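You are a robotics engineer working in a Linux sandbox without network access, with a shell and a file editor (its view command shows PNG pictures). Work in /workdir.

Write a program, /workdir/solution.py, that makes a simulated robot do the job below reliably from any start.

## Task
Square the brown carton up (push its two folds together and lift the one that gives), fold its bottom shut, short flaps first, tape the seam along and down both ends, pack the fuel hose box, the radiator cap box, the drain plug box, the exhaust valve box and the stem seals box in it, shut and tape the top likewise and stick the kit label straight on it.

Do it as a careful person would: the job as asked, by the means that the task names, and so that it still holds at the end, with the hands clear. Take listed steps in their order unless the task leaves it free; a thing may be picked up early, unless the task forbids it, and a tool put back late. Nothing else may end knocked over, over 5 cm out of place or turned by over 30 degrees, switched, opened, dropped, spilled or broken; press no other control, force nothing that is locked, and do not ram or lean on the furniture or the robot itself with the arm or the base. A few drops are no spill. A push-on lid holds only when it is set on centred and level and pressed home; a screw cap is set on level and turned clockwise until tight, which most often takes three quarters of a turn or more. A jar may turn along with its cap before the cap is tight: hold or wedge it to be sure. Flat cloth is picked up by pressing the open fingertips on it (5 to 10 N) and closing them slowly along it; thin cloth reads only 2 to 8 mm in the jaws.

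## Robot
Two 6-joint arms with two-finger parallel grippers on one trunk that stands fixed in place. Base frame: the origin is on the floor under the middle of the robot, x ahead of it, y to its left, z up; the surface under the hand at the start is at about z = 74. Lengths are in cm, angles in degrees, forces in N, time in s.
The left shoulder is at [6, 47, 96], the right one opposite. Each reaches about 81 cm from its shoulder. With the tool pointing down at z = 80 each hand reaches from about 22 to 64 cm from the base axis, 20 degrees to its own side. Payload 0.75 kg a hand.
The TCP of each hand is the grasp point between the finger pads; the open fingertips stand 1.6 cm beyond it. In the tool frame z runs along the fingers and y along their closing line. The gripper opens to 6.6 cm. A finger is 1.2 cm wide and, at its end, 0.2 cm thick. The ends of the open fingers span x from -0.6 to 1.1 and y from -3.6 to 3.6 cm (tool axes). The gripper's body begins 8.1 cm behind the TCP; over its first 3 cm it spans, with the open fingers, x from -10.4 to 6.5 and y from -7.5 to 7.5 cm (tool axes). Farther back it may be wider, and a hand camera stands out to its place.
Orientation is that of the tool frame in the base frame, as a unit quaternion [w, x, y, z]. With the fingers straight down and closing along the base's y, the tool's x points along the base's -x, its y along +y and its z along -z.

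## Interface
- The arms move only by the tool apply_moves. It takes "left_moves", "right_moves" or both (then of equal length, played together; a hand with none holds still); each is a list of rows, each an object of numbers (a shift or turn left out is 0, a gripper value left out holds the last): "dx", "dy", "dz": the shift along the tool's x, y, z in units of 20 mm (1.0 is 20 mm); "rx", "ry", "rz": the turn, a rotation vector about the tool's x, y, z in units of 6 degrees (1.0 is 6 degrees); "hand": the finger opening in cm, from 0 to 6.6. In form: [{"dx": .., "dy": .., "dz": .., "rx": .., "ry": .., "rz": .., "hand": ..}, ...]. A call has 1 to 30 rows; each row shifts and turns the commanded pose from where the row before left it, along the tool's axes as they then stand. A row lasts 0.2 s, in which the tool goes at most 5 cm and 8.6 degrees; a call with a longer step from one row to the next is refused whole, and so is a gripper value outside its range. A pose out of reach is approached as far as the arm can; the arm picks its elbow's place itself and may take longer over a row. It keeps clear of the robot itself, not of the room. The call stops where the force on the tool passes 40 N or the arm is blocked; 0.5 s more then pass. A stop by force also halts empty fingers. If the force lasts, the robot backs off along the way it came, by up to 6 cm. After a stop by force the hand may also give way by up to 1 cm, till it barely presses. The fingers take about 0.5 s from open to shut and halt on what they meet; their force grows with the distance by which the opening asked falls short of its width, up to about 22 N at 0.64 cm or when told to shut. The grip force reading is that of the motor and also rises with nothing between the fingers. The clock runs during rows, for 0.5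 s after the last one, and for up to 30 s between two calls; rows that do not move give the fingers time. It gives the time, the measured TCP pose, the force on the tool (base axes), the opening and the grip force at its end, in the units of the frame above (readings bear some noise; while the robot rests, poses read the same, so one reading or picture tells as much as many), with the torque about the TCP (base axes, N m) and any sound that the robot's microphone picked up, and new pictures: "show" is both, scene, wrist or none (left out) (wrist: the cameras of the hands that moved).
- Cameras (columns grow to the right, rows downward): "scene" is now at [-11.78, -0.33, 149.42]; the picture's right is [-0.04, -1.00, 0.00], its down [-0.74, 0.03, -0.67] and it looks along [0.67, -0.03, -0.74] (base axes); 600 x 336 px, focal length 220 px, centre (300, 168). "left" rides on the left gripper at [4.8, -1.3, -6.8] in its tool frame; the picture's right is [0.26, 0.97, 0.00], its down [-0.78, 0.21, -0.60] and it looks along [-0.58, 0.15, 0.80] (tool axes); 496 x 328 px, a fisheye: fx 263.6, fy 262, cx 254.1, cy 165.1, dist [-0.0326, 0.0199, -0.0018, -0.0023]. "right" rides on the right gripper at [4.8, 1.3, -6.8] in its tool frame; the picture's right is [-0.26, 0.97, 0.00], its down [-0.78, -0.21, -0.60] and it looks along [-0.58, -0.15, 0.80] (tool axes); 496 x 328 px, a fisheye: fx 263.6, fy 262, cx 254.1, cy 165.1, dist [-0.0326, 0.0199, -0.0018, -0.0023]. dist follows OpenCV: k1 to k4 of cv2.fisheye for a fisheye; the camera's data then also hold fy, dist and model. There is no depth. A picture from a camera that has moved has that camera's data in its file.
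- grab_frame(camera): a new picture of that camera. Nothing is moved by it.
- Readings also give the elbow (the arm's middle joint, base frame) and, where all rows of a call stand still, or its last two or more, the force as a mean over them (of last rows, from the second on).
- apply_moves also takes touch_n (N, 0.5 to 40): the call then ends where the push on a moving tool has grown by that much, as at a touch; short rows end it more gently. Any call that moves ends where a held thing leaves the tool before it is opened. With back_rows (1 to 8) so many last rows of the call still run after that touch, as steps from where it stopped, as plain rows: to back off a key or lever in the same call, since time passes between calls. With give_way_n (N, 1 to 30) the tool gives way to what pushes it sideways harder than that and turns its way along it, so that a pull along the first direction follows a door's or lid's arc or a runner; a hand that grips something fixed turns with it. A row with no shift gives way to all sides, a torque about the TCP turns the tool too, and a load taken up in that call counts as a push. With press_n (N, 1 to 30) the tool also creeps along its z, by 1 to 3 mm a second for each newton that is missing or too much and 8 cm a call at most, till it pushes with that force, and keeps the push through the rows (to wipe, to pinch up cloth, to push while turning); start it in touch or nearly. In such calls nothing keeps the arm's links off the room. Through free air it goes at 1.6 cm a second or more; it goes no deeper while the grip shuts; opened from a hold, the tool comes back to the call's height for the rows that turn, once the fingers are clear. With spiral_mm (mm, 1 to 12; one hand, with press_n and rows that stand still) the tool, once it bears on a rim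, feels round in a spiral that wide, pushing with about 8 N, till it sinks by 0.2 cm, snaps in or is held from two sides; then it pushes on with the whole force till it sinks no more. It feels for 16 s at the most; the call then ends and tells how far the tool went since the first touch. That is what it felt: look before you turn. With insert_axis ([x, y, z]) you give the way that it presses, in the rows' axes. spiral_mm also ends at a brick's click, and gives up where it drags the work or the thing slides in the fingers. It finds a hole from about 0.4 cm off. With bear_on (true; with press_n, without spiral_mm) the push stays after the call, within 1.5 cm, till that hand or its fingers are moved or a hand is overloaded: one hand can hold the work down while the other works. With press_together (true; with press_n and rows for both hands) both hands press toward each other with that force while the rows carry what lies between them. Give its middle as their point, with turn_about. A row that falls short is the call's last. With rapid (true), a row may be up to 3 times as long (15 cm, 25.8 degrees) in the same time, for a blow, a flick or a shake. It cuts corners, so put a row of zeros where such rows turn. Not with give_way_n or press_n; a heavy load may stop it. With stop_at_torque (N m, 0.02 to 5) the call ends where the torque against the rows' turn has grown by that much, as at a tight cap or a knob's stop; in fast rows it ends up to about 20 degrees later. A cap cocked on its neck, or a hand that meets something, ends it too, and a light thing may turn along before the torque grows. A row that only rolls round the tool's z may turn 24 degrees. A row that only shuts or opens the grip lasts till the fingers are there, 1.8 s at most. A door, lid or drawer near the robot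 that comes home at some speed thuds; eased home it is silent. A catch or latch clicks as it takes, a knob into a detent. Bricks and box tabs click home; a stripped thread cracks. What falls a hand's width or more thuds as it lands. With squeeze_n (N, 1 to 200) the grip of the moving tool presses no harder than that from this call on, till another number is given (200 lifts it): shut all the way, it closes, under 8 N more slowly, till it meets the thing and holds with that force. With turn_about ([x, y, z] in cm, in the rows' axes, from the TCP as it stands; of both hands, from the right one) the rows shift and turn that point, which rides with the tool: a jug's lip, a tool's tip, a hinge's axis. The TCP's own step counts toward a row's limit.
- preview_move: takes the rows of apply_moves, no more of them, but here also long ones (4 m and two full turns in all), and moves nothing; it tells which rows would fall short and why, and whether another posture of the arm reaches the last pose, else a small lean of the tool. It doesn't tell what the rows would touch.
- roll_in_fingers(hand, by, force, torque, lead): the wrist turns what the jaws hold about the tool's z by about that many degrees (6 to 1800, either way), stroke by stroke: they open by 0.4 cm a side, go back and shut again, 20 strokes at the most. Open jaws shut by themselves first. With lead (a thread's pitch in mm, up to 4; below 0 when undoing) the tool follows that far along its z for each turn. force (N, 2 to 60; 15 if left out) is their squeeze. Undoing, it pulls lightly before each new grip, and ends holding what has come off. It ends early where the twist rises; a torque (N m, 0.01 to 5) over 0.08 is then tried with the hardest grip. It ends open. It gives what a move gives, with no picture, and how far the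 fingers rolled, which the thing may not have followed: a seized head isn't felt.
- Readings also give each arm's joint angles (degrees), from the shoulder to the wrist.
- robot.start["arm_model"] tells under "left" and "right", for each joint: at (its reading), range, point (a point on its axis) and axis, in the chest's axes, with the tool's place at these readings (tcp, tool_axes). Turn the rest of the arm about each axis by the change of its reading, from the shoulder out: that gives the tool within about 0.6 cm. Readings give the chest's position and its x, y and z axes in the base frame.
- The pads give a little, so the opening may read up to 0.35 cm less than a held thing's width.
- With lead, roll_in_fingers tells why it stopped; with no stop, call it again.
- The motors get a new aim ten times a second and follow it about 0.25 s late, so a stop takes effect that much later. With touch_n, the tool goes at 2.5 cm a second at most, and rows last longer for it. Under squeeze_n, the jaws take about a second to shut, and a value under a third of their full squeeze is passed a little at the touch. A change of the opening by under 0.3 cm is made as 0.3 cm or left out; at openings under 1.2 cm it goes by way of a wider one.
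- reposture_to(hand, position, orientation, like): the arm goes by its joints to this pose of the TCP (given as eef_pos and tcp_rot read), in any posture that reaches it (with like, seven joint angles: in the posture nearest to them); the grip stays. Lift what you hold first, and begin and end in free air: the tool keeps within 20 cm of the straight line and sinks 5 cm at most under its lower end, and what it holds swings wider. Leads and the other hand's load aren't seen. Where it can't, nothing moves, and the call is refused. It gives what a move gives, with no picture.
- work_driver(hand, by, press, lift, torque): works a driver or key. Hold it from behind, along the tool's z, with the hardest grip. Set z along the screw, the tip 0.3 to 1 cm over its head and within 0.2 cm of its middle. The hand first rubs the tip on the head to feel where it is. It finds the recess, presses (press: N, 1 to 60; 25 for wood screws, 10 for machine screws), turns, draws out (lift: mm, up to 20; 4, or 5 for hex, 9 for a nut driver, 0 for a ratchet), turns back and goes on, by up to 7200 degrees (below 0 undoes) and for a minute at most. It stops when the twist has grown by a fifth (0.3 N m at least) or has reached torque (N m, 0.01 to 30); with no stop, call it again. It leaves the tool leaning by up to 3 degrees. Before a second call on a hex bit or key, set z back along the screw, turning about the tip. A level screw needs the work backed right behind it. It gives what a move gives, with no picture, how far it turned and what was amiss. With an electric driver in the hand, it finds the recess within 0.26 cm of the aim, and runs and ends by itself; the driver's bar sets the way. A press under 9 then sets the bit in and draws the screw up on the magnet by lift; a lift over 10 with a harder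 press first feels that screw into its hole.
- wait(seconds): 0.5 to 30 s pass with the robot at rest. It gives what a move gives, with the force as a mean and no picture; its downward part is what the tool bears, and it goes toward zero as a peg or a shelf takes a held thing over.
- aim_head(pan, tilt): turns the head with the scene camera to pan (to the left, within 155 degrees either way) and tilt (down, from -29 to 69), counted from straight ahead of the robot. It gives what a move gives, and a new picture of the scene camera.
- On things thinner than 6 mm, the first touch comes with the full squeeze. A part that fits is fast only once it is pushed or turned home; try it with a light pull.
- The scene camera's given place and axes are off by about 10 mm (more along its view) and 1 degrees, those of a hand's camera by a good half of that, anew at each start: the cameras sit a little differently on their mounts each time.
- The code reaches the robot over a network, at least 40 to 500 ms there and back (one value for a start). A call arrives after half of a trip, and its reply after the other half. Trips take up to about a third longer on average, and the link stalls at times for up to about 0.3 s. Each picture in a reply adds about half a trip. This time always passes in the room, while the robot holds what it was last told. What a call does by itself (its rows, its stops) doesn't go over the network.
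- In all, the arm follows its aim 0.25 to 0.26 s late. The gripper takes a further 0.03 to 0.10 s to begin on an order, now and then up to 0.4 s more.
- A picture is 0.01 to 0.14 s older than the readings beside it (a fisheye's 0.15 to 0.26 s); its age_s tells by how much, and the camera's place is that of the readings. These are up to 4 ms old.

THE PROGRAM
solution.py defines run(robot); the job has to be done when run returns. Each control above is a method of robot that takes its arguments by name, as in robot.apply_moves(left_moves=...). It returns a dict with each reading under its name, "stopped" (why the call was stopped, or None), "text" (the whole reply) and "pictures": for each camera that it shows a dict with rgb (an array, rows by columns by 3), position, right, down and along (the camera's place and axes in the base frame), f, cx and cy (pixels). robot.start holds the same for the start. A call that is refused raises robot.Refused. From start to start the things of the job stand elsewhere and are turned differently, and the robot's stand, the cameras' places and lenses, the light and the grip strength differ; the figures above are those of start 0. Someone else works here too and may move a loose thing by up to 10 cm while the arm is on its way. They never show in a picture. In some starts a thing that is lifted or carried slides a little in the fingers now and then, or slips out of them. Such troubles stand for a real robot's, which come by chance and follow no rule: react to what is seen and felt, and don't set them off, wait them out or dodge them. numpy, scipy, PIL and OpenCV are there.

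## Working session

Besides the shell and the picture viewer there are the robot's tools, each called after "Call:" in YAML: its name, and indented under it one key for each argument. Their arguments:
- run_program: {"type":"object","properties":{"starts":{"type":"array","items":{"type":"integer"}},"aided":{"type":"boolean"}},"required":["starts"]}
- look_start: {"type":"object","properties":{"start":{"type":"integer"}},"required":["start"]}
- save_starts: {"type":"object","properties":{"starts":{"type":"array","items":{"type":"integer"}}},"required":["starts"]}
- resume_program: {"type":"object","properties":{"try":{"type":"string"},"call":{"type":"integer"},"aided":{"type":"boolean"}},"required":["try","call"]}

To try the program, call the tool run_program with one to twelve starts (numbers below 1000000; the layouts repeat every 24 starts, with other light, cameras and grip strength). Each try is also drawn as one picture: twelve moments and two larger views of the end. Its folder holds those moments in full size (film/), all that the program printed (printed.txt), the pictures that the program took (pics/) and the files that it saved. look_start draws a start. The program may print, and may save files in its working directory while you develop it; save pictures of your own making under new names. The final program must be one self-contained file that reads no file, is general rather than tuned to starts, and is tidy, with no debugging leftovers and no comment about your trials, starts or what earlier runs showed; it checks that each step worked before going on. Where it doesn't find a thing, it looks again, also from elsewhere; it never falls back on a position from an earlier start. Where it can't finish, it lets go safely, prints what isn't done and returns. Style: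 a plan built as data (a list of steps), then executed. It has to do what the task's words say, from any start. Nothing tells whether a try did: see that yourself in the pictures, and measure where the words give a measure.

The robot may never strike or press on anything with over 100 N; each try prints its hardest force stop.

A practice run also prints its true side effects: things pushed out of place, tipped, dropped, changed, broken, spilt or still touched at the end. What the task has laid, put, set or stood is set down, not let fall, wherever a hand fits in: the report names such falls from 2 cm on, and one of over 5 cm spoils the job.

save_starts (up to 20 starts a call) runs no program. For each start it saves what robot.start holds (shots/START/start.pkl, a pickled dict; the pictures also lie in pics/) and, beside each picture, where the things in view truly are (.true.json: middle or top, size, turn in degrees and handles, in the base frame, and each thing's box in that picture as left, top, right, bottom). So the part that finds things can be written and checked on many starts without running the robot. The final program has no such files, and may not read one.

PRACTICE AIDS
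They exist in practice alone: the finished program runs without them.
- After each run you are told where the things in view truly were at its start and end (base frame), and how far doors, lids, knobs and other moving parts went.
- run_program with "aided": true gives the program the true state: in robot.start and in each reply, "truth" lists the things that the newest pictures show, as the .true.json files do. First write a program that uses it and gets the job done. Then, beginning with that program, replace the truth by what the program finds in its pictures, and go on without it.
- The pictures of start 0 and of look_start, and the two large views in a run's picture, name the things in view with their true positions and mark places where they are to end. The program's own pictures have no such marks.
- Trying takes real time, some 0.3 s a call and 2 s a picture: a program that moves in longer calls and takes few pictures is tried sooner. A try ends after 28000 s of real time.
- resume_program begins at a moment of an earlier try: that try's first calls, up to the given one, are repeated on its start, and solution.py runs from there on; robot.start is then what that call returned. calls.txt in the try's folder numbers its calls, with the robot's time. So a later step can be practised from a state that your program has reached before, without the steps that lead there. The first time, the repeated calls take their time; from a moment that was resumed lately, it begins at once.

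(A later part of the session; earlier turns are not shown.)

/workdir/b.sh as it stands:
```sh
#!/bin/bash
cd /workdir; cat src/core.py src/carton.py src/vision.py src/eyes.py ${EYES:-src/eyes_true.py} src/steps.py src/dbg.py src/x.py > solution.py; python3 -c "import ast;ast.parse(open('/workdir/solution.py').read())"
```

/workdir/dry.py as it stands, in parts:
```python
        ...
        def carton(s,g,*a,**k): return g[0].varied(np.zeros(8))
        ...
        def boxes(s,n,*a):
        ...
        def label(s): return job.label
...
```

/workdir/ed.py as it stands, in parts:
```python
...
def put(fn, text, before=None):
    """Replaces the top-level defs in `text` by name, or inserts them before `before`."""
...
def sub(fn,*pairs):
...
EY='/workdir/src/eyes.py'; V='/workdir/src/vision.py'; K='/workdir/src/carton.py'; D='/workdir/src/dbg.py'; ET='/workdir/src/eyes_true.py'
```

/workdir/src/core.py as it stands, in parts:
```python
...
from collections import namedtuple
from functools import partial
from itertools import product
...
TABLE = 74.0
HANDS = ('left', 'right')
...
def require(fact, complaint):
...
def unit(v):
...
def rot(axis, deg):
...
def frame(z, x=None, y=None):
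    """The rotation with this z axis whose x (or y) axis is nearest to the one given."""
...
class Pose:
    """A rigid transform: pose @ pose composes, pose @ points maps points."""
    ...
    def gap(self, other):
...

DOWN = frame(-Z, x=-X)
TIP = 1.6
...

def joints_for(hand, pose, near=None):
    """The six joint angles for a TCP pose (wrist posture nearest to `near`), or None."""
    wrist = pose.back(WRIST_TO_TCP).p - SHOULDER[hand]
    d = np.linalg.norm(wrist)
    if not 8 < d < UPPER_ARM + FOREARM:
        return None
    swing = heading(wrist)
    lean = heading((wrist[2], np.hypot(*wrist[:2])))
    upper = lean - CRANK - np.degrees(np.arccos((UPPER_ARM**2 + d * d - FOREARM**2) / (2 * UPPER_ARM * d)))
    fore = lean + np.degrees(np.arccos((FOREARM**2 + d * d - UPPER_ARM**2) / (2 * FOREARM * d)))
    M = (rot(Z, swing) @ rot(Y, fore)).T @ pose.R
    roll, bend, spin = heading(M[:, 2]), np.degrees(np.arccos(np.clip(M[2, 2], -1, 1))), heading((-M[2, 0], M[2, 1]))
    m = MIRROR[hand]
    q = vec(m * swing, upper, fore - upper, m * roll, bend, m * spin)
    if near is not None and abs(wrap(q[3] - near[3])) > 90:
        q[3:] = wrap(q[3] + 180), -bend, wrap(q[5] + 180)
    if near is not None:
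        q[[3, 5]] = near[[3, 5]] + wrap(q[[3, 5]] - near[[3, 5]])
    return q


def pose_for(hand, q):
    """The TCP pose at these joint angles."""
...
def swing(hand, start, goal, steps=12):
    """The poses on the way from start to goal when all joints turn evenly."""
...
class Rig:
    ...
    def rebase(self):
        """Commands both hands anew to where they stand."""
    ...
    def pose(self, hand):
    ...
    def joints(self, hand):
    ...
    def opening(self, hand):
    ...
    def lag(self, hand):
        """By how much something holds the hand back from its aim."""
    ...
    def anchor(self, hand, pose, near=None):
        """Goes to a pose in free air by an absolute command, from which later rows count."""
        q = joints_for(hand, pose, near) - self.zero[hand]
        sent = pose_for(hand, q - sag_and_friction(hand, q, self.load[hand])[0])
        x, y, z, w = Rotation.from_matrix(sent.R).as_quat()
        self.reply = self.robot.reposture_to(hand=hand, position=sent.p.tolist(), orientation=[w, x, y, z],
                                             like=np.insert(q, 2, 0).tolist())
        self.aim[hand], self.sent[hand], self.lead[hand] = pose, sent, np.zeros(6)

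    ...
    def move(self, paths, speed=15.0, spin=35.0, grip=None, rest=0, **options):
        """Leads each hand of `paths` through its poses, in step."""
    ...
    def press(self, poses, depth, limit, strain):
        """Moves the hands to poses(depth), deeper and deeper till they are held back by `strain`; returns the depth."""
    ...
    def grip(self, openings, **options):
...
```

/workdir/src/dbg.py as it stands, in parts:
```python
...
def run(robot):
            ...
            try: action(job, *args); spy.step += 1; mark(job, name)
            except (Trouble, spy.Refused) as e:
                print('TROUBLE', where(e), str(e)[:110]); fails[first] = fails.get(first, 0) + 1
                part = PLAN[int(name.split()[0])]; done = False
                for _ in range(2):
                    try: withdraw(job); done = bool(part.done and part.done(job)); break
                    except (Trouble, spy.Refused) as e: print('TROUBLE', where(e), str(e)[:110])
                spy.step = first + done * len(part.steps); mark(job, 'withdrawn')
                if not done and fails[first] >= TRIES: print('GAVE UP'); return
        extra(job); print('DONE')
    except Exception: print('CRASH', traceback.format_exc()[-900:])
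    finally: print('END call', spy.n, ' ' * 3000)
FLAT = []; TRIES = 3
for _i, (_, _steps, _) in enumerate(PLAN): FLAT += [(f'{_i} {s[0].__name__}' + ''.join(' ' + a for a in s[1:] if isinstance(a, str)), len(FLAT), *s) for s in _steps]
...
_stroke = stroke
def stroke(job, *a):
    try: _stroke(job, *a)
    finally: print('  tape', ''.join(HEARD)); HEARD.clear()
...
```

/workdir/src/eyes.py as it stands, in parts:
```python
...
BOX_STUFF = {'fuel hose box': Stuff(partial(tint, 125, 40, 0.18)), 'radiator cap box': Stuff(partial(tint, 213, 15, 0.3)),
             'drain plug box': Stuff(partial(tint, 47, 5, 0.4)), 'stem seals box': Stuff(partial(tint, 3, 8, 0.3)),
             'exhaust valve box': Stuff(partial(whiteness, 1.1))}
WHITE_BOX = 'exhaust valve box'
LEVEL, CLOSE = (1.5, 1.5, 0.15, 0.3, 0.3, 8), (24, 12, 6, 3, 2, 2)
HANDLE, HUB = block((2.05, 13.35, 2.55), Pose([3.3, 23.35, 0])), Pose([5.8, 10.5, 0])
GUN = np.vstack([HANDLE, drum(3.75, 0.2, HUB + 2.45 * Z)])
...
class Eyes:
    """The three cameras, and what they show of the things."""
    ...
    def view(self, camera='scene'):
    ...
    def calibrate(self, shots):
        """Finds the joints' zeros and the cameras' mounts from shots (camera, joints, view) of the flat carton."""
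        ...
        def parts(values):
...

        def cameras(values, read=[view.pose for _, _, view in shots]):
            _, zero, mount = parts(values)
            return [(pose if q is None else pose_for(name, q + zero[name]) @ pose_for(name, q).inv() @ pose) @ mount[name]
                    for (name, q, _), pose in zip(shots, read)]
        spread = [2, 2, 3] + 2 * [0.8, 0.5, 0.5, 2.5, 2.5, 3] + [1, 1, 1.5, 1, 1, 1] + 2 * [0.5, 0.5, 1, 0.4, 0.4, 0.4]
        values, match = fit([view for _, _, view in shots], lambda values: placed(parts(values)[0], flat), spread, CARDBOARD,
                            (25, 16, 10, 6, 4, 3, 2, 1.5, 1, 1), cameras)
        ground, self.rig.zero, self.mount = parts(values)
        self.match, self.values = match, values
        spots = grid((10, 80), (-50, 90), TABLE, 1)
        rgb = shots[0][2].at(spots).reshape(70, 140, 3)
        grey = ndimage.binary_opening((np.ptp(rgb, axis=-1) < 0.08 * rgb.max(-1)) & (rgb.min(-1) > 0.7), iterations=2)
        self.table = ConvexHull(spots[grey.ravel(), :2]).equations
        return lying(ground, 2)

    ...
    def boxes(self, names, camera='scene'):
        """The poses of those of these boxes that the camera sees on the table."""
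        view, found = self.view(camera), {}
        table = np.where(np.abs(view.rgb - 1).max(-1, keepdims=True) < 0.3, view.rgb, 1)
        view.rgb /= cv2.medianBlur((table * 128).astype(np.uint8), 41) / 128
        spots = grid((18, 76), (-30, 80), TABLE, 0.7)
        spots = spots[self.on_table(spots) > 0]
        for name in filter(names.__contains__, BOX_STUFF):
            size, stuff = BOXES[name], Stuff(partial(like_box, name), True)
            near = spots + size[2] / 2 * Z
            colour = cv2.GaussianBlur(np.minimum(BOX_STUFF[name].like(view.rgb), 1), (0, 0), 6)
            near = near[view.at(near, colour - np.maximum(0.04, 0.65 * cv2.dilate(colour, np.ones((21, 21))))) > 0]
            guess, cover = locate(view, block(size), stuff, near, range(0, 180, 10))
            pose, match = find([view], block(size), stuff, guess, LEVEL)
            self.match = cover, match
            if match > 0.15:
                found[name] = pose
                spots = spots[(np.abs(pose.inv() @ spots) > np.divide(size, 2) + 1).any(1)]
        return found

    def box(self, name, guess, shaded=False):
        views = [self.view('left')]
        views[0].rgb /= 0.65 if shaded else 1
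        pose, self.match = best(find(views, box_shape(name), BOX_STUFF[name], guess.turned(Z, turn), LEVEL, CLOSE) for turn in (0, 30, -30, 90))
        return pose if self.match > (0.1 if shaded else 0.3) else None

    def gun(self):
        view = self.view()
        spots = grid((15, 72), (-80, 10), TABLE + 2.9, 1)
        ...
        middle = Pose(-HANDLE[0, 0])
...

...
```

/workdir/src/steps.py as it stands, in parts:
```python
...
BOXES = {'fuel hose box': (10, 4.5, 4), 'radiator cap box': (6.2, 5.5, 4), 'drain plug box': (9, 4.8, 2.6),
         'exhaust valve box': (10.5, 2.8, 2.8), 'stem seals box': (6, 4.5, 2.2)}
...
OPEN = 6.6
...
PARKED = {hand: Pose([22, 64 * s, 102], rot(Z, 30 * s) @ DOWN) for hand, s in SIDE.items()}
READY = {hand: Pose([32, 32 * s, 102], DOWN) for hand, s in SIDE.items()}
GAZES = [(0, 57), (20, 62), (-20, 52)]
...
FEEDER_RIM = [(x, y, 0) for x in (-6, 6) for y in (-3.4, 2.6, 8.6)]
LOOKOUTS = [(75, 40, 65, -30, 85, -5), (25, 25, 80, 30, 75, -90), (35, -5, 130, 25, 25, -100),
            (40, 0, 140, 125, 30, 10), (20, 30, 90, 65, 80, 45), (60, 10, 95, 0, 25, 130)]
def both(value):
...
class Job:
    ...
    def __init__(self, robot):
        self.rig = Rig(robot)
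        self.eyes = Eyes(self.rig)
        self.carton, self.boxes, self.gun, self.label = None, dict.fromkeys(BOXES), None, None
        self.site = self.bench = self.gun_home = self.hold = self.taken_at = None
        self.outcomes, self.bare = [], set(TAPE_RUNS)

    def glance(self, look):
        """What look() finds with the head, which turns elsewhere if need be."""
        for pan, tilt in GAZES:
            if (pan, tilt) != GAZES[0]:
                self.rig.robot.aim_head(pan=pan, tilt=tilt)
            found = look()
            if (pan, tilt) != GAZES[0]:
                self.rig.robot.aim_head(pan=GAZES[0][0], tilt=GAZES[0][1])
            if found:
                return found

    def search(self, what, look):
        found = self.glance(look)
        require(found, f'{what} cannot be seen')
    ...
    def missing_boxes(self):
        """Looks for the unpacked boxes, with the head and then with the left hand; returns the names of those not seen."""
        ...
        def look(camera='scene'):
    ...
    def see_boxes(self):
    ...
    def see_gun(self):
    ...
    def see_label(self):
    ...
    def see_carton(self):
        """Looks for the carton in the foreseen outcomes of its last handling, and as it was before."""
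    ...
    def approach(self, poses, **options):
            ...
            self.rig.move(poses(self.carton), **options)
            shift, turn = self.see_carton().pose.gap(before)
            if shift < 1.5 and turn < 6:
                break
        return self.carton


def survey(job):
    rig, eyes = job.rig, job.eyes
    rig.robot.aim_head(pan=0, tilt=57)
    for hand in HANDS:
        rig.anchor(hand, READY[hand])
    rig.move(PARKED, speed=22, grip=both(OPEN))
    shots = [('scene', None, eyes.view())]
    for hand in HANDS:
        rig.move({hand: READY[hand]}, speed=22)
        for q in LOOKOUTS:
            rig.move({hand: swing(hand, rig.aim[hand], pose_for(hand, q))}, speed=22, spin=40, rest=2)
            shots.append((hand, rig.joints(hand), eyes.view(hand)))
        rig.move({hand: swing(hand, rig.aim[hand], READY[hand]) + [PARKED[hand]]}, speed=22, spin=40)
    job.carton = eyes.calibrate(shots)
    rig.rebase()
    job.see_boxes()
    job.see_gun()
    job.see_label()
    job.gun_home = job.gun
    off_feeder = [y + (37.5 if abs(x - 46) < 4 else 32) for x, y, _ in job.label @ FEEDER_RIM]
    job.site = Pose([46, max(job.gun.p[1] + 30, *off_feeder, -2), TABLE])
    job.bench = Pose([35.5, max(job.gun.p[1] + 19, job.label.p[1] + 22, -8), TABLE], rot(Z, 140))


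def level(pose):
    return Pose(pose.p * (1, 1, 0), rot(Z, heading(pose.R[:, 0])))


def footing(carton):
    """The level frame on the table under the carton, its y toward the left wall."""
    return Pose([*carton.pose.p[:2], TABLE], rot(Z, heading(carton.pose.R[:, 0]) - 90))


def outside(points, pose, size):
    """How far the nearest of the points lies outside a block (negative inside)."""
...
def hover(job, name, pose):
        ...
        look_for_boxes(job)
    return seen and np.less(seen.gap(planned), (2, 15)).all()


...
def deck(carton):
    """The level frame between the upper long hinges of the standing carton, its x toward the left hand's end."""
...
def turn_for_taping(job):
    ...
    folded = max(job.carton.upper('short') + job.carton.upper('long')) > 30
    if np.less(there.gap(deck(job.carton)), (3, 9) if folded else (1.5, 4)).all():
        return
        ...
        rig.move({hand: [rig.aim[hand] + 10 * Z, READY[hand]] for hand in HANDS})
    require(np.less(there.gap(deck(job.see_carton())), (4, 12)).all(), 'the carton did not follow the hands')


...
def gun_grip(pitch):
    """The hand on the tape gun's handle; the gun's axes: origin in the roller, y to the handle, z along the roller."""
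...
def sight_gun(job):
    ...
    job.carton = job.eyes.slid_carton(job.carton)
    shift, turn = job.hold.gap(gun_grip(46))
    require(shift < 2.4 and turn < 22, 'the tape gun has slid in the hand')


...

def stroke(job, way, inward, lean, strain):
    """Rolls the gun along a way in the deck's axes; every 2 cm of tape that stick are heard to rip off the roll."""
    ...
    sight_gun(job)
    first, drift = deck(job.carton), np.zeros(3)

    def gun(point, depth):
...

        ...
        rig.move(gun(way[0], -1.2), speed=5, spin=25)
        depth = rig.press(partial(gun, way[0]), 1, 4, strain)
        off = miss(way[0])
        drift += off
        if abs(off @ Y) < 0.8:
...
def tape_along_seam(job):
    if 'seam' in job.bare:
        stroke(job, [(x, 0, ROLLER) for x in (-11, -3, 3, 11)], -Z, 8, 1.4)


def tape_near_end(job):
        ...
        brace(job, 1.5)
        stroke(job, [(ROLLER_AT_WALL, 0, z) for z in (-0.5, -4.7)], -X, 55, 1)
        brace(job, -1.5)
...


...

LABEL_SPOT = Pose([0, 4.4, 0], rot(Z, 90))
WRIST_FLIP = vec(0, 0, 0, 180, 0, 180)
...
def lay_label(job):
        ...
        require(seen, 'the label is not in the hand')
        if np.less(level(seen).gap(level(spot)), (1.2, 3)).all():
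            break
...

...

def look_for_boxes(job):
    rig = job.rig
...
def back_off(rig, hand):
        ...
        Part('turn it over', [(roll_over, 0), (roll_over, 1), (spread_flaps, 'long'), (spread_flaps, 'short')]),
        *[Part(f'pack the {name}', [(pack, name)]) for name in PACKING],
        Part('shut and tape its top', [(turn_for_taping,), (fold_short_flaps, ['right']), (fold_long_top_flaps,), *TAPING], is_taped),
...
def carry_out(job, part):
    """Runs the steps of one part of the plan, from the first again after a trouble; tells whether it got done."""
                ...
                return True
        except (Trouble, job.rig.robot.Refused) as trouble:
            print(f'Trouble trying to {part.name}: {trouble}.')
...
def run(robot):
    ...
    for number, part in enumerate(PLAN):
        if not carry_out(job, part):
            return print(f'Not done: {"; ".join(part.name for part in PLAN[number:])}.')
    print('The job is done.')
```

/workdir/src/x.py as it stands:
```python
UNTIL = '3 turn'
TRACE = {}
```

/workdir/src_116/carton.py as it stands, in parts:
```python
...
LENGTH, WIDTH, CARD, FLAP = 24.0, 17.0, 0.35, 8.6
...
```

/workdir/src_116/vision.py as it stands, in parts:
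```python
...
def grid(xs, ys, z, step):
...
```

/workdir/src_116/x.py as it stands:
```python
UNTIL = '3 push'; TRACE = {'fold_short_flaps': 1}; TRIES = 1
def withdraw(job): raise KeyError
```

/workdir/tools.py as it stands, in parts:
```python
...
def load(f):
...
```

View /workdir/v/a.png

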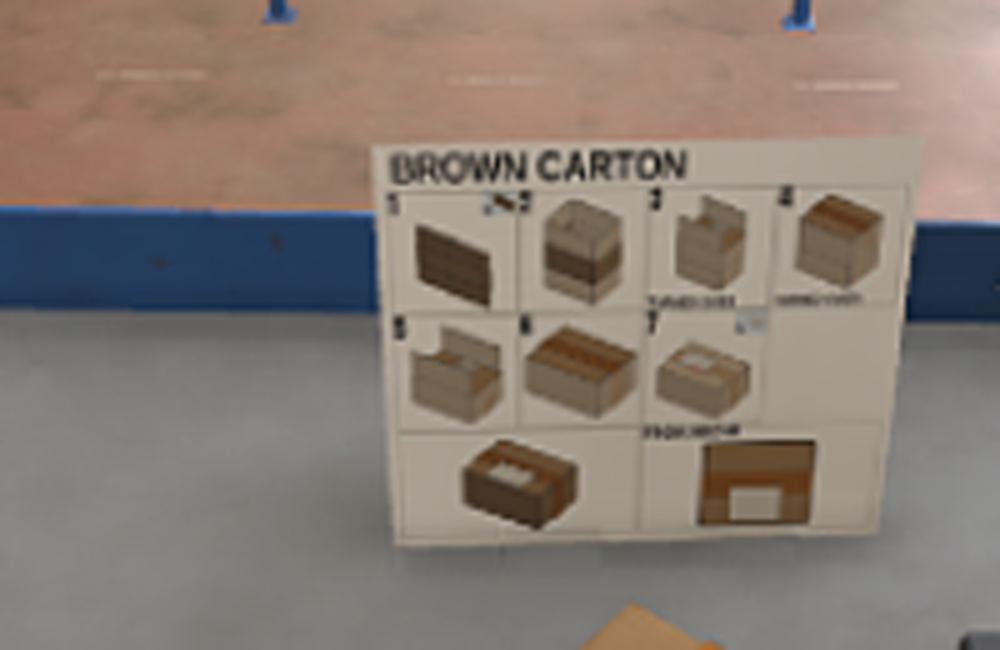

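```bash
cd /workdir && cp -r src src_125 && python3 - <<'EOF'
from ed import *
# stroke: touch down well inside the face, and check that the roller met it
sub(S, "def stroke(job, way, inward, lean, strain):", "def stroke(job, way, inward, lean, strain, lead=0):",
 "    first, drift = deck(job.carton), np.zeros(3)\n", "    first, drift = deck(job.carton), lead * unit(way[0] - way[1])\n",
 "        depth = rig.press(partial(gun, way[0]), 1, 4, strain)\n", "        depth = rig.press(partial(gun, way[0]), 1, 4, strain)\n        require(rig.lag('right') @ first.R @ inward < -strain / 3, 'the roller does not meet the carton')\n",
 "-Z, 8, 1.4)", "-Z, 8, 1.4, lead=1.2)", "for z in (-0.5, -4.7)]", "for z in (-0.9, -4.7)]")
put(S, '''
def survey(job):
    """Calibrates the arms and cameras on the flat carton, finds the things and chooses where to work."""
    rig = job.rig
    eyes = job.eyes = Eyes(rig)
    job.carton, rig.zero = None, both(np.zeros(6))
    job.turn_head(GAZES[0])
    for hand in HANDS:
        rig.anchor(hand, READY[hand])
    rig.move(PARKED, speed=22, grip=both(OPEN))
    shots = [('scene', None, eyes.view())]
    for hand in HANDS:
        rig.move({hand: READY[hand]}, speed=22)
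        for q in LOOKOUTS:
            rig.move({hand: swing(hand, rig.aim[hand], pose_for(hand, q))}, speed=22, spin=40, rest=2)
            shots.append((hand, rig.joints(hand), eyes.view(hand)))
        rig.move({hand: swing(hand, rig.aim[hand], READY[hand]) + [PARKED[hand]]}, speed=22, spin=40)
    job.carton = carton = eyes.calibrate(shots)
    require(carton, 'the flat carton cannot be seen')
    require(near(job.see_carton().pose, carton.pose, 1.2, 3), 'the carton was moved meanwhile')
    rig.rebase()
    job.see_boxes()
    job.see_gun()
    job.see_label()
    job.gun_home = job.gun
    off_feeder = [y + (37.5 if abs(x - 46) < 4 else 32) for x, y, _ in job.label @ FEEDER_RIM]
    job.site = Pose([46, max(job.gun.p[1] + 30, *off_feeder, -2), TABLE])
    job.bench = Pose([35.5, max(job.gun.p[1] + 19, job.label.p[1] + 22, -8), TABLE], rot(Z, 140))

def look_for_boxes(job):
    park_left_hand(job.rig)
    job.see_boxes()
''')
put(S, '''
def park_left_hand(rig):
    above = rig.aim['left'] + max(0, 90 - rig.aim['left'].p[2]) * Z
    rig.move({'left': [above] + swing('left', above, PARKED['left'])}, speed=22, grip={'left': OPEN})
''', 'def look_for_boxes')
put(S, '''
def is_packed(name, job):
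    """Whether a box has left the table and shows in the carton."""
    rig, top = job.rig, deck(job.carton)
    park_left_hand(rig)
    if name in job.boxes and (name in job.missing_boxes() or outside([job.boxes[name].p], top, (LENGTH, WIDTH, 30)) < 0):
        rig.move({'left': [READY['left'], *swing('left', READY['left'], top @ Pose([2, 4, 15], rot(Z, -90) @ DOWN))]}, rest=2)
        if job.eyes.shows_inside(name, top):
            del job.boxes[name]
        rig.move({'left': swing('left', rig.aim['left'], READY['left'])})
    return name not in job.boxes
''', 'LABEL_SPOT =')
put(S, '''
def give_up(job):
    """Sets down what a hand may still hold, right where it is, and takes the hands clear."""
    rig = job.rig
    for hand in HANDS:
        with suppress(Trouble, rig.robot.Refused):
            at = rig.aim[hand]
            if 1.5 < rig.opening(hand) < 6 and (rig.load[hand] or hand == 'left' and job.taken_at):
                rig.press(lambda depth: {hand: at + -depth * Z}, 1, at.p[2] - TABLE - TIP, 1)
        with suppress(Trouble, rig.robot.Refused):
            rig.grip({hand: OPEN})
            rig.load[hand] = 0
            back_off(rig, hand)
''', 'Part = ')
sub(S, "[(pack, name)]) for name", "[(pack, name)], partial(is_packed, name)) for name",
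 "        except (Trouble, job.rig.robot.Refused) as trouble:", "        except Exception as trouble:",
 "        if not carry_out(job, part):\n", "        if not carry_out(job, part):\n            give_up(job)\n",
 '''        for pan, tilt in GAZES:
            if (pan, tilt) != GAZES[0]:
                self.rig.robot.aim_head(pan=pan, tilt=tilt)
            found = look()
            if (pan, tilt) != GAZES[0]:
                self.rig.robot.aim_head(pan=GAZES[0][0], tilt=GAZES[0][1])
            if found:
                return found
''', '''        found = look()
        for gaze in GAZES[1:]:
            if not found:
                self.turn_head(gaze)
                found = look()
                self.turn_head(GAZES[0])
        return found
''', "    def glance(self, look):", "    def turn_head(self, gaze):\n        self.rig.robot.aim_head(pan=gaze[0], tilt=gaze[1])\n\n    def glance(self, look):",
 "        self.eyes = Eyes(self.rig)\n        self.carton, self.boxes, self.gun, self.label = None, dict.fromkeys(BOXES), None, None\n",
 "        self.boxes = dict.fromkeys(BOXES)\n        self.eyes = self.carton = self.gun = self.label = None\n",
 '''            shift, turn = self.see_carton().pose.gap(before)
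            if shift < 1.5 and turn < 6:
''', '''            if near(self.see_carton().pose, before, 1.5, 6):
''', "np.less(seen.gap(planned), (2, 15)).all()", "near(seen, planned, 2, 15)",
 "np.less(there.gap(deck(job.carton)), (3, 9) if folded else (1.5, 4)).all()", "near(there, deck(job.carton), *((3, 9) if folded else (1.5, 4)))",
 "np.less(there.gap(deck(job.see_carton())), (4, 12)).all()", "near(there, deck(job.see_carton()), 4, 12)",
 "np.less(level(seen).gap(level(spot)), (1.2, 3)).all()", "near(level(seen), level(spot), 1.2, 3)",
 "    shift, turn = job.hold.gap(gun_grip(46))\n    require(shift < 2.4 and turn < 22,", "    require(near(job.hold, gun_grip(46), 2.4, 22),")
sub(C, "from functools", "from contextlib import suppress\nfrom functools", "DOWN = frame(-Z, x=-X)", '''def near(a, b, shift, turn):
    return bool(np.less(a.gap(b), (shift, turn)).all())


DOWN = frame(-Z, x=-X)''')
sub(EY, "        ground, self.rig.zero, self.mount = parts(values)\n        self.match, self.values = match, values\n", "        self.match = match\n        if match < 0.22:\n            return None\n        ground, self.rig.zero, self.mount = parts(values)\n",
 "near = spots + size[2] / 2 * Z", "middles = spots + size[2] / 2 * Z", "near = near[view.at(near, colour", "middles = middles[view.at(middles, colour", "stuff, near, range", "stuff, middles, range",
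 "    def gun(self):", '''    def shows_inside(self, name, top):
        """Whether the left hand's camera sees a box's colour in the carton under this deck."""
        rgb = self.view('left').at(top @ grid((-11, 11), (-7.5, 7.5), -6, 0.5)) / SHADE
        return (BOX_STUFF[name].like(rgb) > 0.5).mean() > 0.01

    def gun(self):''', "0.65 if shaded else 1", "SHADE if shaded else 1", "WHITE_BOX = 'exhaust valve box'\n", "WHITE_BOX = 'exhaust valve box'\nSHADE = 0.65\n")
s=open(C).read(); s=s.replace("near=None","like=None").replace("nearest to `near`","nearest to `like`").replace("if near is not None","if like is not None").replace("near[","like[").replace("joints_for(hand, pose, near)","joints_for(hand, pose, like)"); open(C,'w').write(s)
sub(D, "def stroke(job, *a):\n    try: _stroke(job, *a)", "def stroke(job, *a, **k):\n    try: _stroke(job, *a, **k)", "print('GAVE UP'); return", "print('GAVE UP'); give_up(job); return", "TRIES = 3", "TRIES = 4")
open('src/x.py','w').write("\n")
EOF
grep -n "near" src/core.py; ./b.sh && ./dry.py 123
```

```text
68:    """The rotation with this z axis whose x (or y) axis is nearest to the one given."""
109:def near(a, b, shift, turn):
131:    """The six joint angles for a TCP pose (wrist posture nearest to `like`), or None."""
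180:    """How many degrees the joints stay off their nearest limit."""
dry ok 123_start0 1043
dry ok 123_start1 1017
dry ok 23_start15 1046
dry ok 23_start16 1070
dry ok 23_start19 1033
dry ok 123_start8 1049
```

Call:
run_program:
  starts: [2032,2019,2020,2021,2022,2039]
  aided: true

```text
start 2032: the program ran to its end; ended at 1481 s after 745 calls; force stops 0; side effects: none; picture: runs/126_start2032/film.png
truly, at the start (base frame, cm): fuel hose box middle [61.7, 32.5, 76.0], turned -132.0 degrees; brown carton inside top [41.7, 12.3, 82.8], turned -82.0 degrees; radiator cap box middle [50.1, 36.3, 76.0], turned 50.0 degrees; drain plug box middle [35.1, 42.2, 75.3], turned 53.0 degrees; exhaust valve box middle [66.1, 18.0, 75.4], turned 93.0 degrees; stem seals box middle [60.7, 49.8, 75.1], turned -5.0 degrees; kit label middle [46.5, -22.8, 81.5], turned -85.0 degrees; brown carton back bottom flap middle [39.1, -5.2, 75.2], turned to 0.0 degrees (shut 90.0, open 0.0); brown carton front bottom flap middle [36.8, 11.7, 74.2], turned to 0.0 degrees (shut 90.0, open 0.0); brown carton left bottom flap middle [36.7, 15.2, 74.9], turned to 0.0 degrees (shut 90.0, open 0.0); brown carton back wall middle [48.4, -3.9, 75.2], turned to 178.0 degrees (shut 90.0, open 0.0); brown carton left wall middle [45.6, 16.4, 74.9], turned to 2.0 degrees (shut 90.0, open 0.0); brown carton back top flap middle [57.7, -2.6, 75.2], turned to 0.0 degrees (shut 90.0, open 0.0); label feeder middle [49.1, -22.6, 77.7], turned -85.0 degrees; brown carton front top flap middle [55.4, 14.2, 74.2], turned to 0.0 degrees (shut 90.0, open 0.0); brown carton left top flap middle [54.5, 17.7, 74.9], turned to 0.0 degrees (shut 90.0, open 0.0)
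truly, at the end (base frame, cm): brown carton middle [41.0, 3.4, 79.2], turned -39.0 degrees; fuel hose box middle [34.2, -3.5, 76.3], turned -128.0 degrees; brown carton inside top [35.6, -3.3, 74.8], turned -39.0 degrees; radiator cap box middle [29.5, 0.7, 79.3], turned 51.0 degrees; drain plug box middle [29.7, 0.5, 76.0], turned 50.0 degrees; exhaust valve box middle [37.7, -5.9, 76.0], turned 51.0 degrees; stem seals box middle [34.6, -3.5, 79.4], turned 51.0 degrees; kit label middle [46.5, -22.8, 81.5], turned -85.0 degrees; red tape gun middle [35.2, -37.8, 76.9], turned 95.0 degrees; brown carton back top flap middle [33.2, -7.0, 84.3], turned to 90.3 degrees (shut 90.0, open 0.0); brown carton right top flap middle [41.8, -8.5, 83.9], turned to 90.0 degrees (shut 90.0, open 0.0); brown carton back wall middle [30.5, -10.4, 79.2], turned to 91.6 degrees (shut 90.0, open 0.0); label feeder middle [49.1, -22.6, 77.7], turned -85.0 degrees; brown carton right wall middle [45.3, -11.1, 79.2], turned to 88.4 degrees (shut 90.0, open 0.0); brown carton left top flap middle [29.7, 1.5, 83.9], turned to 90.0 degrees (shut 90.0, open 0.0); brown carton front top flap middle [38.3, 0.1, 84.3], turned to 90.3 degrees (shut 90.0, open 0.0)
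truly, parts that move: brown carton back bottom flap turns from 90 (shut) to 0 (open) degrees: 0 at the start, -5.2 to 90.3 on the way, 90 at the end; brown carton front bottom flap turns from 90 (shut) to 0 (open) degrees: 0 at the start, -1.5 to 90.5 on the way, 90 at the end; brown carton left bottom flap turns from 90 (shut) to 0 (open) degrees: 0 at the start, -10.4 to 163.3 on the way, 89.7 at the end; brown carton back wall turns from 90 (shut) to 0 (open) degrees: 178 at the start, 64.6 to 178 on the way, 91.6 at the end; brown carton left wall turns from 90 (shut) to 0 (open) degrees: 2 at the start, 2 to 115.4 on the way, 88.4 at the end; brown carton back top flap turns from 90 (shut) to 0 (open) degrees: 0 at the start, -53.1 to 90.3 on the way, 90.3 at the end; brown carton front top flap turns from 90 (shut) to 0 (open) degrees: 0 at the start, -64.2 to 90.3 on the way, 90.3 at the end; brown carton left top flap turns from 90 (shut) to 0 (open) degrees: 0 at the start, -66.9 to 95.4 on the way, 90 at the end

start 2019: the program ran to its end; ended at 1645 s after 736 calls; force stops 0; side effects: none; picture: runs/126_start2019/film.png
truly, at the start (base frame, cm): brown carton middle [38.8, 0.4, 74.2], turned -76.0 degrees; fuel hose box middle [40.0, 21.4, 76.0], turned -174.0 degrees; brown carton inside top [34.5, -0.6, 82.8], turned -76.0 degrees; radiator cap box middle [31.7, 35.6, 76.0], turned 22.0 degrees; drain plug box middle [61.4, 11.3, 75.3], turned 73.0 degrees; exhaust valve box middle [54.6, 27.9, 75.4], turned 59.0 degrees; stem seals box middle [44.1, 43.0, 75.1], turned -155.0 degrees; kit label middle [48.5, -48.3, 81.5], turned -82.0 degrees; brown carton front bottom flap middle [29.7, -1.8, 74.2], turned to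 0.0 degrees (shut 90.0, open 0.0); brown carton left bottom flap middle [29.2, 1.7, 74.9], turned to 0.0 degrees (shut 90.0, open 0.0); brown carton left wall middle [37.9, 3.8, 74.9], turned to 2.0 degrees (shut 90.0, open 0.0); brown carton back bottom flap middle [33.8, -18.3, 75.2], turned to 0.0 degrees (shut 90.0, open 0.0); brown carton back wall middle [42.9, -16.1, 75.2], turned to 178.0 degrees (shut 90.0, open 0.0); brown carton front top flap middle [47.9, 2.7, 74.2], turned to 0.0 degrees (shut 90.0, open 0.0); brown carton left top flap middle [46.7, 6.0, 74.9], turned to 0.0 degrees (shut 90.0, open 0.0); brown carton back top flap middle [52.0, -13.8, 75.2], turned to 0.0 degrees (shut 90.0, open 0.0)
truly, at the end (base frame, cm): brown carton middle [29.7, -16.0, 79.2], turned 141.0 degrees; fuel hose box middle [33.0, -9.5, 76.5], turned -128.0 degrees; brown carton inside top [35.1, -9.2, 74.8], turned 141.0 degrees; radiator cap box middle [28.2, -5.7, 79.3], turned 51.0 degrees; drain plug box middle [28.4, -5.5, 76.0], turned -129.0 degrees; exhaust valve box middle [36.6, -12.0, 76.0], turned 51.0 degrees; stem seals box middle [33.5, -9.6, 79.6], turned -128.0 degrees; kit label middle [31.5, -12.4, 84.5], turned -129.0 degrees; brown carton front top flap middle [32.4, -12.6, 84.3], turned to 90.1 degrees (shut 90.0, open 0.0); brown carton left top flap middle [41.0, -14.1, 83.9], turned to 89.9 degrees (shut 90.0, open 0.0); brown carton left wall middle [44.4, -16.7, 79.2], turned to 88.5 degrees (shut 90.0, open 0.0); red tape gun middle [32.7, -52.1, 76.9], turned 94.0 degrees; brown carton back top flap middle [37.5, -5.5, 84.3], turned to 90.2 degrees (shut 90.0, open 0.0); brown carton right top flap middle [28.9, -4.1, 83.9], turned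 to 89.9 degrees (shut 90.0, open 0.0); brown carton front bottom flap middle [32.4, -12.6, 74.2], turned to 90.0 degrees (shut 90.0, open 0.0); brown carton left bottom flap middle [41.0, -14.1, 74.5], turned to 89.7 degrees (shut 90.0, open 0.0)
truly, parts that move: brown carton front bottom flap turns from 90 (shut) to 0 (open) degrees: 0 at the start, -28.4 to 90.4 on the way, 90 at the end; brown carton left bottom flap turns from 90 (shut) to 0 (open) degrees: 0 at the start, -10.7 to 161.9 on the way, 89.7 at the end; brown carton left wall turns from 90 (shut) to 0 (open) degrees: 2 at the start, 2 to 106 on the way, 88.5 at the end; brown carton back bottom flap turns from 90 (shut) to 0 (open) degrees: 0 at the start, -15.8 to 90.5 on the way, 90 at the end; brown carton back wall turns from 90 (shut) to 0 (open) degrees: 178 at the start, 74 to 178 on the way, 91.5 at the end; brown carton front top flap turns from 90 (shut) to 0 (open) degrees: 0 at the start, -59.7 to 90.3 on the way, 90.1 at the end; brown carton left top flap turns from 90 (shut) to 0 (open) degrees: 0 at the start, -67.1 to 160.3 on the way, 89.9 at the end; brown carton back top flap turns from 90 (shut) to 0 (open) degrees: 0 at the start, -56.7 to 90.3 on the way, 90.2 at the end

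start 2020: the program ran to its end; ended at 1251 s after 586 calls; force stops 0; side effects: none; picture: runs/126_start2020/film.png
truly, at the start (base frame, cm): fuel hose box middle [49.8, 21.7, 76.0], turned 117.0 degrees; brown carton inside top [42.7, 2.9, 82.8], turned -106.0 degrees; radiator cap box middle [39.6, 21.4, 76.0], turned 63.0 degrees; drain plug box middle [28.7, 20.7, 75.3], turned 23.0 degrees; exhaust valve box middle [53.4, 35.7, 75.4], turned 96.0 degrees; stem seals box middle [42.4, 34.3, 75.1], turned 178.0 degrees; kit label middle [53.3, -44.9, 81.5], turned -81.0 degrees; brown carton back bottom flap middle [33.4, -12.2, 75.2], turned to 0.0 degrees (shut 90.0, open 0.0); brown carton back wall middle [42.4, -14.7, 75.2], turned to 178.0 degrees (shut 90.0, open 0.0); brown carton front bottom flap middle [38.0, 4.2, 74.2], turned to 0.0 degrees (shut 90.0, open 0.0); brown carton left bottom flap middle [39.3, 7.5, 74.9], turned to 0.0 degrees (shut 90.0, open 0.0); brown carton back top flap middle [51.4, -17.3, 75.2], turned to 0.0 degrees (shut 90.0, open 0.0); brown carton left wall middle [48.0, 5.0, 74.9], turned to 2.0 degrees (shut 90.0, open 0.0); brown carton front top flap middle [56.0, -0.9, 74.2], turned to 0.0 degrees (shut 90.0, open 0.0); brown carton left top flap middle [56.6, 2.6, 74.9], turned to 0.0 degrees (shut 90.0, open 0.0); red tape gun middle [35.9, -42.2, 76.9], turned 67.0 degrees
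truly, at the end (base frame, cm): brown carton middle [39.9, -2.4, 79.2], turned -39.0 degrees; fuel hose box middle [33.1, -9.3, 76.5], turned 52.0 degrees; brown carton inside top [34.5, -9.1, 74.8], turned -39.0 degrees; radiator cap box middle [28.4, -5.4, 79.3], turned 50.0 degrees; drain plug box middle [28.3, -5.5, 76.0], turned 51.0 degrees; exhaust valve box middle [36.5, -11.9, 76.0], turned -127.0 degrees; stem seals box middle [33.7, -9.9, 79.6], turned -129.0 degrees; kit label middle [31.5, -12.3, 84.5], turned -127.0 degrees; brown carton back top flap middle [32.2, -12.9, 84.3], turned to 90.1 degrees (shut 90.0, open 0.0); red tape gun middle [36.0, -41.8, 76.9], turned 67.0 degrees; brown carton right top flap middle [40.8, -14.4, 83.3], turned to 97.8 degrees (shut 90.0, open 0.0); brown carton back wall middle [29.5, -16.3, 79.2], turned to 92.0 degrees (shut 90.0, open 0.0); brown carton right wall middle [44.2, -16.9, 79.2], turned to 88.0 degrees (shut 90.0, open 0.0); brown carton front top flap middle [37.2, -5.7, 84.3], turned to 90.2 degrees (shut 90.0, open 0.0); brown carton left top flap middle [28.6, -4.3, 83.9], turned to 89.9 degrees (shut 90.0, open 0.0); brown carton back bottom flap middle [32.2, -12.9, 74.2], turned to 90.0 degrees (shut 90.0, open 0.0)
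truly, parts that move: brown carton back bottom flap turns from 90 (shut) to 0 (open) degrees: 0 at the start, -5.4 to 90.5 on the way, 90 at the end; brown carton back wall turns from 90 (shut) to 0 (open) degrees: 178 at the start, 65 to 178 on the way, 92 at the end; brown carton front bottom flap turns from 90 (shut) to 0 (open) degrees: 0 at the start, -2.3 to 90.5 on the way, 90 at the end; brown carton left bottom flap turns from 90 (shut) to 0 (open) degrees: 0 at the start, -10.8 to 166.3 on the way, 89.7 at the end; brown carton back top flap turns from 90 (shut) to 0 (open) degrees: 0 at the start, -60.3 to 90.5 on the way, 90.1 at the end; brown carton left wall turns from 90 (shut) to 0 (open) degrees: 2 at the start, 2 to 115 on the way, 88 at the end; brown carton front top flap turns from 90 (shut) to 0 (open) degrees: 0 at the start, -60.3 to 90.3 on the way, 90.2 at the end; brown carton left top flap turns from 90 (shut) to 0 (open) degrees: 0 at the start, -62.7 to 96.2 on the way, 89.9 at the end

start 2021: the program ran to its end; ended at 1324 s after 660 calls; force stops 0; side effects: none; picture: runs/126_start2021/film.png
truly, at the start (base frame, cm): brown carton middle [38.5, 8.5, 74.2], turned -90.0 degrees; fuel hose box middle [31.5, 28.2, 76.0], turned 21.0 degrees; brown carton inside top [34.0, 8.5, 82.8], turned -90.0 degrees; radiator cap box middle [42.8, 32.2, 76.0], turned 180.0 degrees; drain plug box middle [57.0, 28.3, 75.3], turned -42.0 degrees; exhaust valve box middle [46.1, 44.4, 75.4], turned -96.0 degrees; stem seals box middle [26.6, 38.4, 75.1], turned 62.0 degrees; kit label middle [53.5, -40.5, 81.5], turned -90.0 degrees; brown carton back bottom flap middle [29.1, -8.5, 75.2], turned to 0.0 degrees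 (shut 90.0, open 0.0); brown carton front bottom flap middle [29.1, 8.5, 74.2], turned to 0.0 degrees (shut 90.0, open 0.0); brown carton back wall middle [38.5, -8.5, 75.2], turned to 178.0 degrees (shut 90.0, open 0.0); brown carton left bottom flap middle [29.5, 12.0, 74.9], turned to 0.0 degrees (shut 90.0, open 0.0); brown carton left wall middle [38.5, 12.0, 74.9], turned to 2.0 degrees (shut 90.0, open 0.0); brown carton back top flap middle [47.9, -8.5, 75.2], turned to 0.0 degrees (shut 90.0, open 0.0); brown carton front top flap middle [47.9, 8.5, 74.2], turned to 0.0 degrees (shut 90.0, open 0.0); brown carton left top flap middle [47.5, 12.0, 74.9], turned to 0.0 degrees (shut 90.0, open 0.0)
truly, at the end (base frame, cm): brown carton middle [40.4, -0.7, 79.2], turned -40.0 degrees; fuel hose box middle [33.5, -7.5, 76.5], turned 50.0 degrees; brown carton inside top [34.8, -7.4, 74.8], turned -40.0 degrees; radiator cap box middle [28.9, -3.3, 79.3], turned -130.0 degrees; drain plug box middle [29.0, -3.7, 76.0], turned 50.0 degrees; exhaust valve box middle [36.7, -10.6, 76.0], turned -128.0 degrees; stem seals box middle [33.8, -7.9, 79.6], turned 50.0 degrees; kit label middle [31.9, -10.5, 84.5], turned -127.0 degrees; red tape gun middle [30.7, -39.6, 76.9], turned 92.0 degrees; brown carton back top flap middle [32.5, -11.1, 84.3], turned to 90.1 degrees (shut 90.0, open 0.0); brown carton right top flap middle [41.0, -12.8, 83.5], turned to 95.1 degrees (shut 90.0, open 0.0); brown carton back wall middle [29.7, -14.4, 79.2], turned to 92.2 degrees (shut 90.0, open 0.0); brown carton right wall middle [44.4, -15.4, 79.2], turned to 87.8 degrees (shut 90.0, open 0.0); brown carton front top flap middle [37.6, -4.0, 84.3], turned to 90.2 degrees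 (shut 90.0, open 0.0); brown carton left top flap middle [29.1, -2.4, 83.9], turned to 89.9 degrees (shut 90.0, open 0.0); brown carton right bottom flap middle [41.0, -12.7, 74.5], turned to 89.7 degrees (shut 90.0, open 0.0)
truly, parts that move: brown carton back bottom flap turns from 90 (shut) to 0 (open) degrees: 0 at the start, -5.3 to 90.4 on the way, 90 at the end; brown carton front bottom flap turns from 90 (shut) to 0 (open) degrees: 0 at the start, -1.5 to 90.5 on the way, 90 at the end; brown carton back wall turns from 90 (shut) to 0 (open) degrees: 178 at the start, 68.3 to 178 on the way, 92.2 at the end; brown carton left bottom flap turns from 90 (shut) to 0 (open) degrees: 0 at the start, -9.9 to 165.5 on the way, 89.7 at the end; brown carton left wall turns from 90 (shut) to 0 (open) degrees: 2 at the start, 2 to 111.7 on the way, 87.8 at the end; brown carton back top flap turns from 90 (shut) to 0 (open) degrees: 0 at the start, -60.7 to 90.4 on the way, 90.1 at the end; brown carton front top flap turns from 90 (shut) to 0 (open) degrees: 0 at the start, -58.3 to 90.3 on the way, 90.2 at the end; brown carton left top flap turns from 90 (shut) to 0 (open) degrees: 0 at the start, -63.6 to 96.9 on the way, 89.9 at the end

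start 2022: the program ran to its end; ended at 1148 s after 557 calls; force stops 0; side effects: none; picture: runs/126_start2022/film.png
truly, at the start (base frame, cm): brown carton middle [43.5, -1.5, 74.2], turned -90.0 degrees; fuel hose box middle [44.0, 20.5, 76.0], turned -93.0 degrees; brown carton inside top [39.0, -1.5, 82.8], turned -90.0 degrees; radiator cap box middle [34.8, 38.8, 76.0], turned -96.0 degrees; drain plug box middle [62.0, 18.9, 75.3], turned -63.0 degrees; exhaust valve box middle [52.5, 25.9, 75.4], turned 75.0 degrees; stem seals box middle [42.1, 39.4, 75.1], turned 74.0 degrees; kit label middle [58.5, -50.5, 81.5], turned -90.0 degrees; brown carton back bottom flap middle [34.1, -18.5, 75.2], turned to 0.0 degrees (shut 90.0, open 0.0); brown carton back wall middle [43.5, -18.5, 75.2], turned to 178.0 degrees (shut 90.0, open 0.0); brown carton front bottom flap middle [34.1, -1.5, 74.2], turned to 0.0 degrees (shut 90.0, open 0.0); brown carton left bottom flap middle [34.5, 2.0, 74.9], turned to 0.0 degrees (shut 90.0, open 0.0); brown carton left wall middle [43.5, 2.0, 74.9], turned to 2.0 degrees (shut 90.0, open 0.0); brown carton back top flap middle [52.9, -18.5, 75.2], turned to 0.0 degrees (shut 90.0, open 0.0); brown carton front top flap middle [52.9, -1.5, 74.2], turned to 0.0 degrees (shut 90.0, open 0.0); brown carton left top flap middle [52.5, 2.0, 74.9], turned to 0.0 degrees (shut 90.0, open 0.0)
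truly, at the end (base frame, cm): brown carton middle [40.5, -1.7, 79.2], turned -40.0 degrees; fuel hose box middle [33.3, -8.6, 76.5], turned 50.0 degrees; brown carton inside top [34.9, -8.3, 74.8], turned -40.0 degrees; radiator cap box middle [28.6, -4.3, 79.3], turned 50.0 degrees; drain plug box middle [28.6, -4.6, 76.0], turned -131.0 degrees; exhaust valve box middle [36.7, -11.4, 76.0], turned 50.0 degrees; stem seals box middle [33.6, -8.9, 79.6], turned -130.0 degrees; kit label middle [32.0, -11.8, 84.5], turned -131.0 degrees; brown carton back top flap middle [32.5, -11.9, 84.3], turned to 89.9 degrees (shut 90.0, open 0.0); brown carton right top flap middle [41.0, -13.6, 83.9], turned to 90.0 degrees (shut 90.0, open 0.0); brown carton back wall middle [29.7, -15.2, 79.2], turned to 91.7 degrees (shut 90.0, open 0.0); red tape gun middle [34.6, -49.4, 76.9], turned 91.0 degrees; brown carton right wall middle [44.4, -16.3, 79.2], turned to 88.3 degrees (shut 90.0, open 0.0); brown carton front top flap middle [37.7, -5.0, 84.3], turned to 90.2 degrees (shut 90.0, open 0.0); brown carton left top flap middle [29.2, -3.3, 83.9], turned to 89.9 degrees (shut 90.0, open 0.0); brown carton right bottom flap middle [41.0, -13.6, 74.5], turned to 89.7 degrees (shut 90.0, open 0.0)
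truly, parts that move: brown carton back bottom flap turns from 90 (shut) to 0 (open) degrees: 0 at the start, -5.8 to 90.3 on the way, 90 at the end; brown carton back wall turns from 90 (shut) to 0 (open) degrees: 178 at the start, 67.8 to 178 on the way, 91.7 at the end; brown carton front bottom flap turns from 90 (shut) to 0 (open) degrees: 0 at the start, -2.2 to 90.3 on the way, 90 at the end; brown carton left bottom flap turns from 90 (shut) to 0 (open) degrees: 0 at the start, -11.4 to 162.7 on the way, 89.7 at the end; brown carton left wall turns from 90 (shut) to 0 (open) degrees: 2 at the start, 2 to 112.2 on the way, 88.3 at the end; brown carton back top flap turns from 90 (shut) to 0 (open) degrees: 0 at the start, -63.8 to 90.3 on the way, 89.9 at the end; brown carton front top flap turns from 90 (shut) to 0 (open) degrees: 0 at the start, -56.1 to 90.3 on the way, 90.2 at the end; brown carton left top flap turns from 90 (shut) to 0 (open) degrees: 0 at the start, -66.7 to 95.3 on the way, 89.9 at the end

start 2039: the program ran to its end; ended at 1582 s after 772 calls; force stops 0; side effects: none; picture: runs/126_start2039/film.png
truly, at the start (base frame, cm): brown carton middle [31.6, 13.2, 74.2], turned -80.0 degrees; fuel hose box middle [39.7, 31.8, 76.0], turned -177.0 degrees; brown carton inside top [27.2, 12.4, 82.8], turned -80.0 degrees; radiator cap box middle [43.3, 39.6, 76.0], turned -22.0 degrees; drain plug box middle [30.8, 42.0, 75.3], turned 29.0 degrees; exhaust valve box middle [50.9, 14.6, 75.4], turned -79.0 degrees; stem seals box middle [26.5, 31.2, 75.1], turned -96.0 degrees; kit label middle [43.4, -32.4, 81.5], turned -65.0 degrees; label feeder middle [45.8, -31.3, 77.7], turned -65.0 degrees;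 brown carton left top flap middle [39.9, 18.1, 74.9], turned to 0.0 degrees (shut 90.0, open 0.0); brown carton left wall middle [31.1, 16.6, 74.9], turned to 2.0 degrees (shut 90.0, open 0.0); red tape gun middle [30.0, -34.6, 76.9], turned 90.0 degrees; brown carton front top flap middle [40.9, 14.7, 74.2], turned to 0.0 degrees (shut 90.0, open 0.0); brown carton left bottom flap middle [22.2, 15.2, 74.9], turned to 0.0 degrees (shut 90.0, open 0.0); brown carton front bottom flap middle [22.4, 11.6, 74.2], turned to 0.0 degrees (shut 90.0, open 0.0)
truly, at the end (base frame, cm): brown carton middle [41.6, 4.4, 79.2], turned -42.0 degrees; fuel hose box middle [34.2, -2.5, 76.5], turned -132.0 degrees; brown carton inside top [35.8, -2.0, 74.8], turned -42.0 degrees; radiator cap box middle [29.5, 1.6, 79.3], turned 49.0 degrees; drain plug box middle [29.7, 1.7, 76.0], turned 48.0 degrees; exhaust valve box middle [37.4, -5.4, 76.0], turned -131.0 degrees; stem seals box middle [34.7, -2.9, 79.6], turned -132.0 degrees; kit label middle [32.8, -5.6, 84.5], turned -132.0 degrees; red tape gun middle [30.1, -34.2, 76.9], turned 90.0 degrees; label feeder middle [45.8, -31.3, 77.7], turned -65.0 degrees; brown carton back top flap middle [33.4, -5.7, 84.3], turned to 90.1 degrees (shut 90.0, open 0.0); brown carton right top flap middle [41.9, -7.6, 83.5], turned to 95.1 degrees (shut 90.0, open 0.0); brown carton back wall middle [30.5, -8.9, 79.2], turned to 92.3 degrees (shut 90.0, open 0.0); brown carton right wall middle [45.2, -10.4, 79.2], turned to 87.7 degrees (shut 90.0, open 0.0); brown carton left top flap middle [30.3, 3.1, 83.9], turned to 89.9 degrees (shut 90.0, open 0.0); brown carton left wall middle [27.0, 5.9, 79.2], turned to 87.7 degrees (shut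 90.0, open 0.0)
truly, parts that move: brown carton left top flap turns from 90 (shut) to 0 (open) degrees: 0 at the start, -64.8 to 96.8 on the way, 89.9 at the end; brown carton left wall turns from 90 (shut) to 0 (open) degrees: 2 at the start, 2 to 118.3 on the way, 87.7 at the end; brown carton front top flap turns from 90 (shut) to 0 (open) degrees: 0 at the start, -59.7 to 90.3 on the way, 90.2 at the end; brown carton left bottom flap turns from 90 (shut) to 0 (open) degrees: 0 at the start, -10.6 to 162.6 on the way, 89.7 at the end; brown carton front bottom flap turns from 90 (shut) to 0 (open) degrees: 0 at the start, -1.5 to 90.5 on the way, 90 at the end; brown carton back wall turns from 90 (shut) to 0 (open) degrees: 178 at the start, 61.7 to 178 on the way, 92.3 at the end; brown carton back bottom flap turns from 90 (shut) to 0 (open) degrees: 0 at the start, -5.3 to 90.5 on the way, 90 at the end; brown carton back top flap turns from 90 (shut) to 0 (open) degrees: 0 at the start, -60.3 to 90.4 on the way, 90.1 at the end
```

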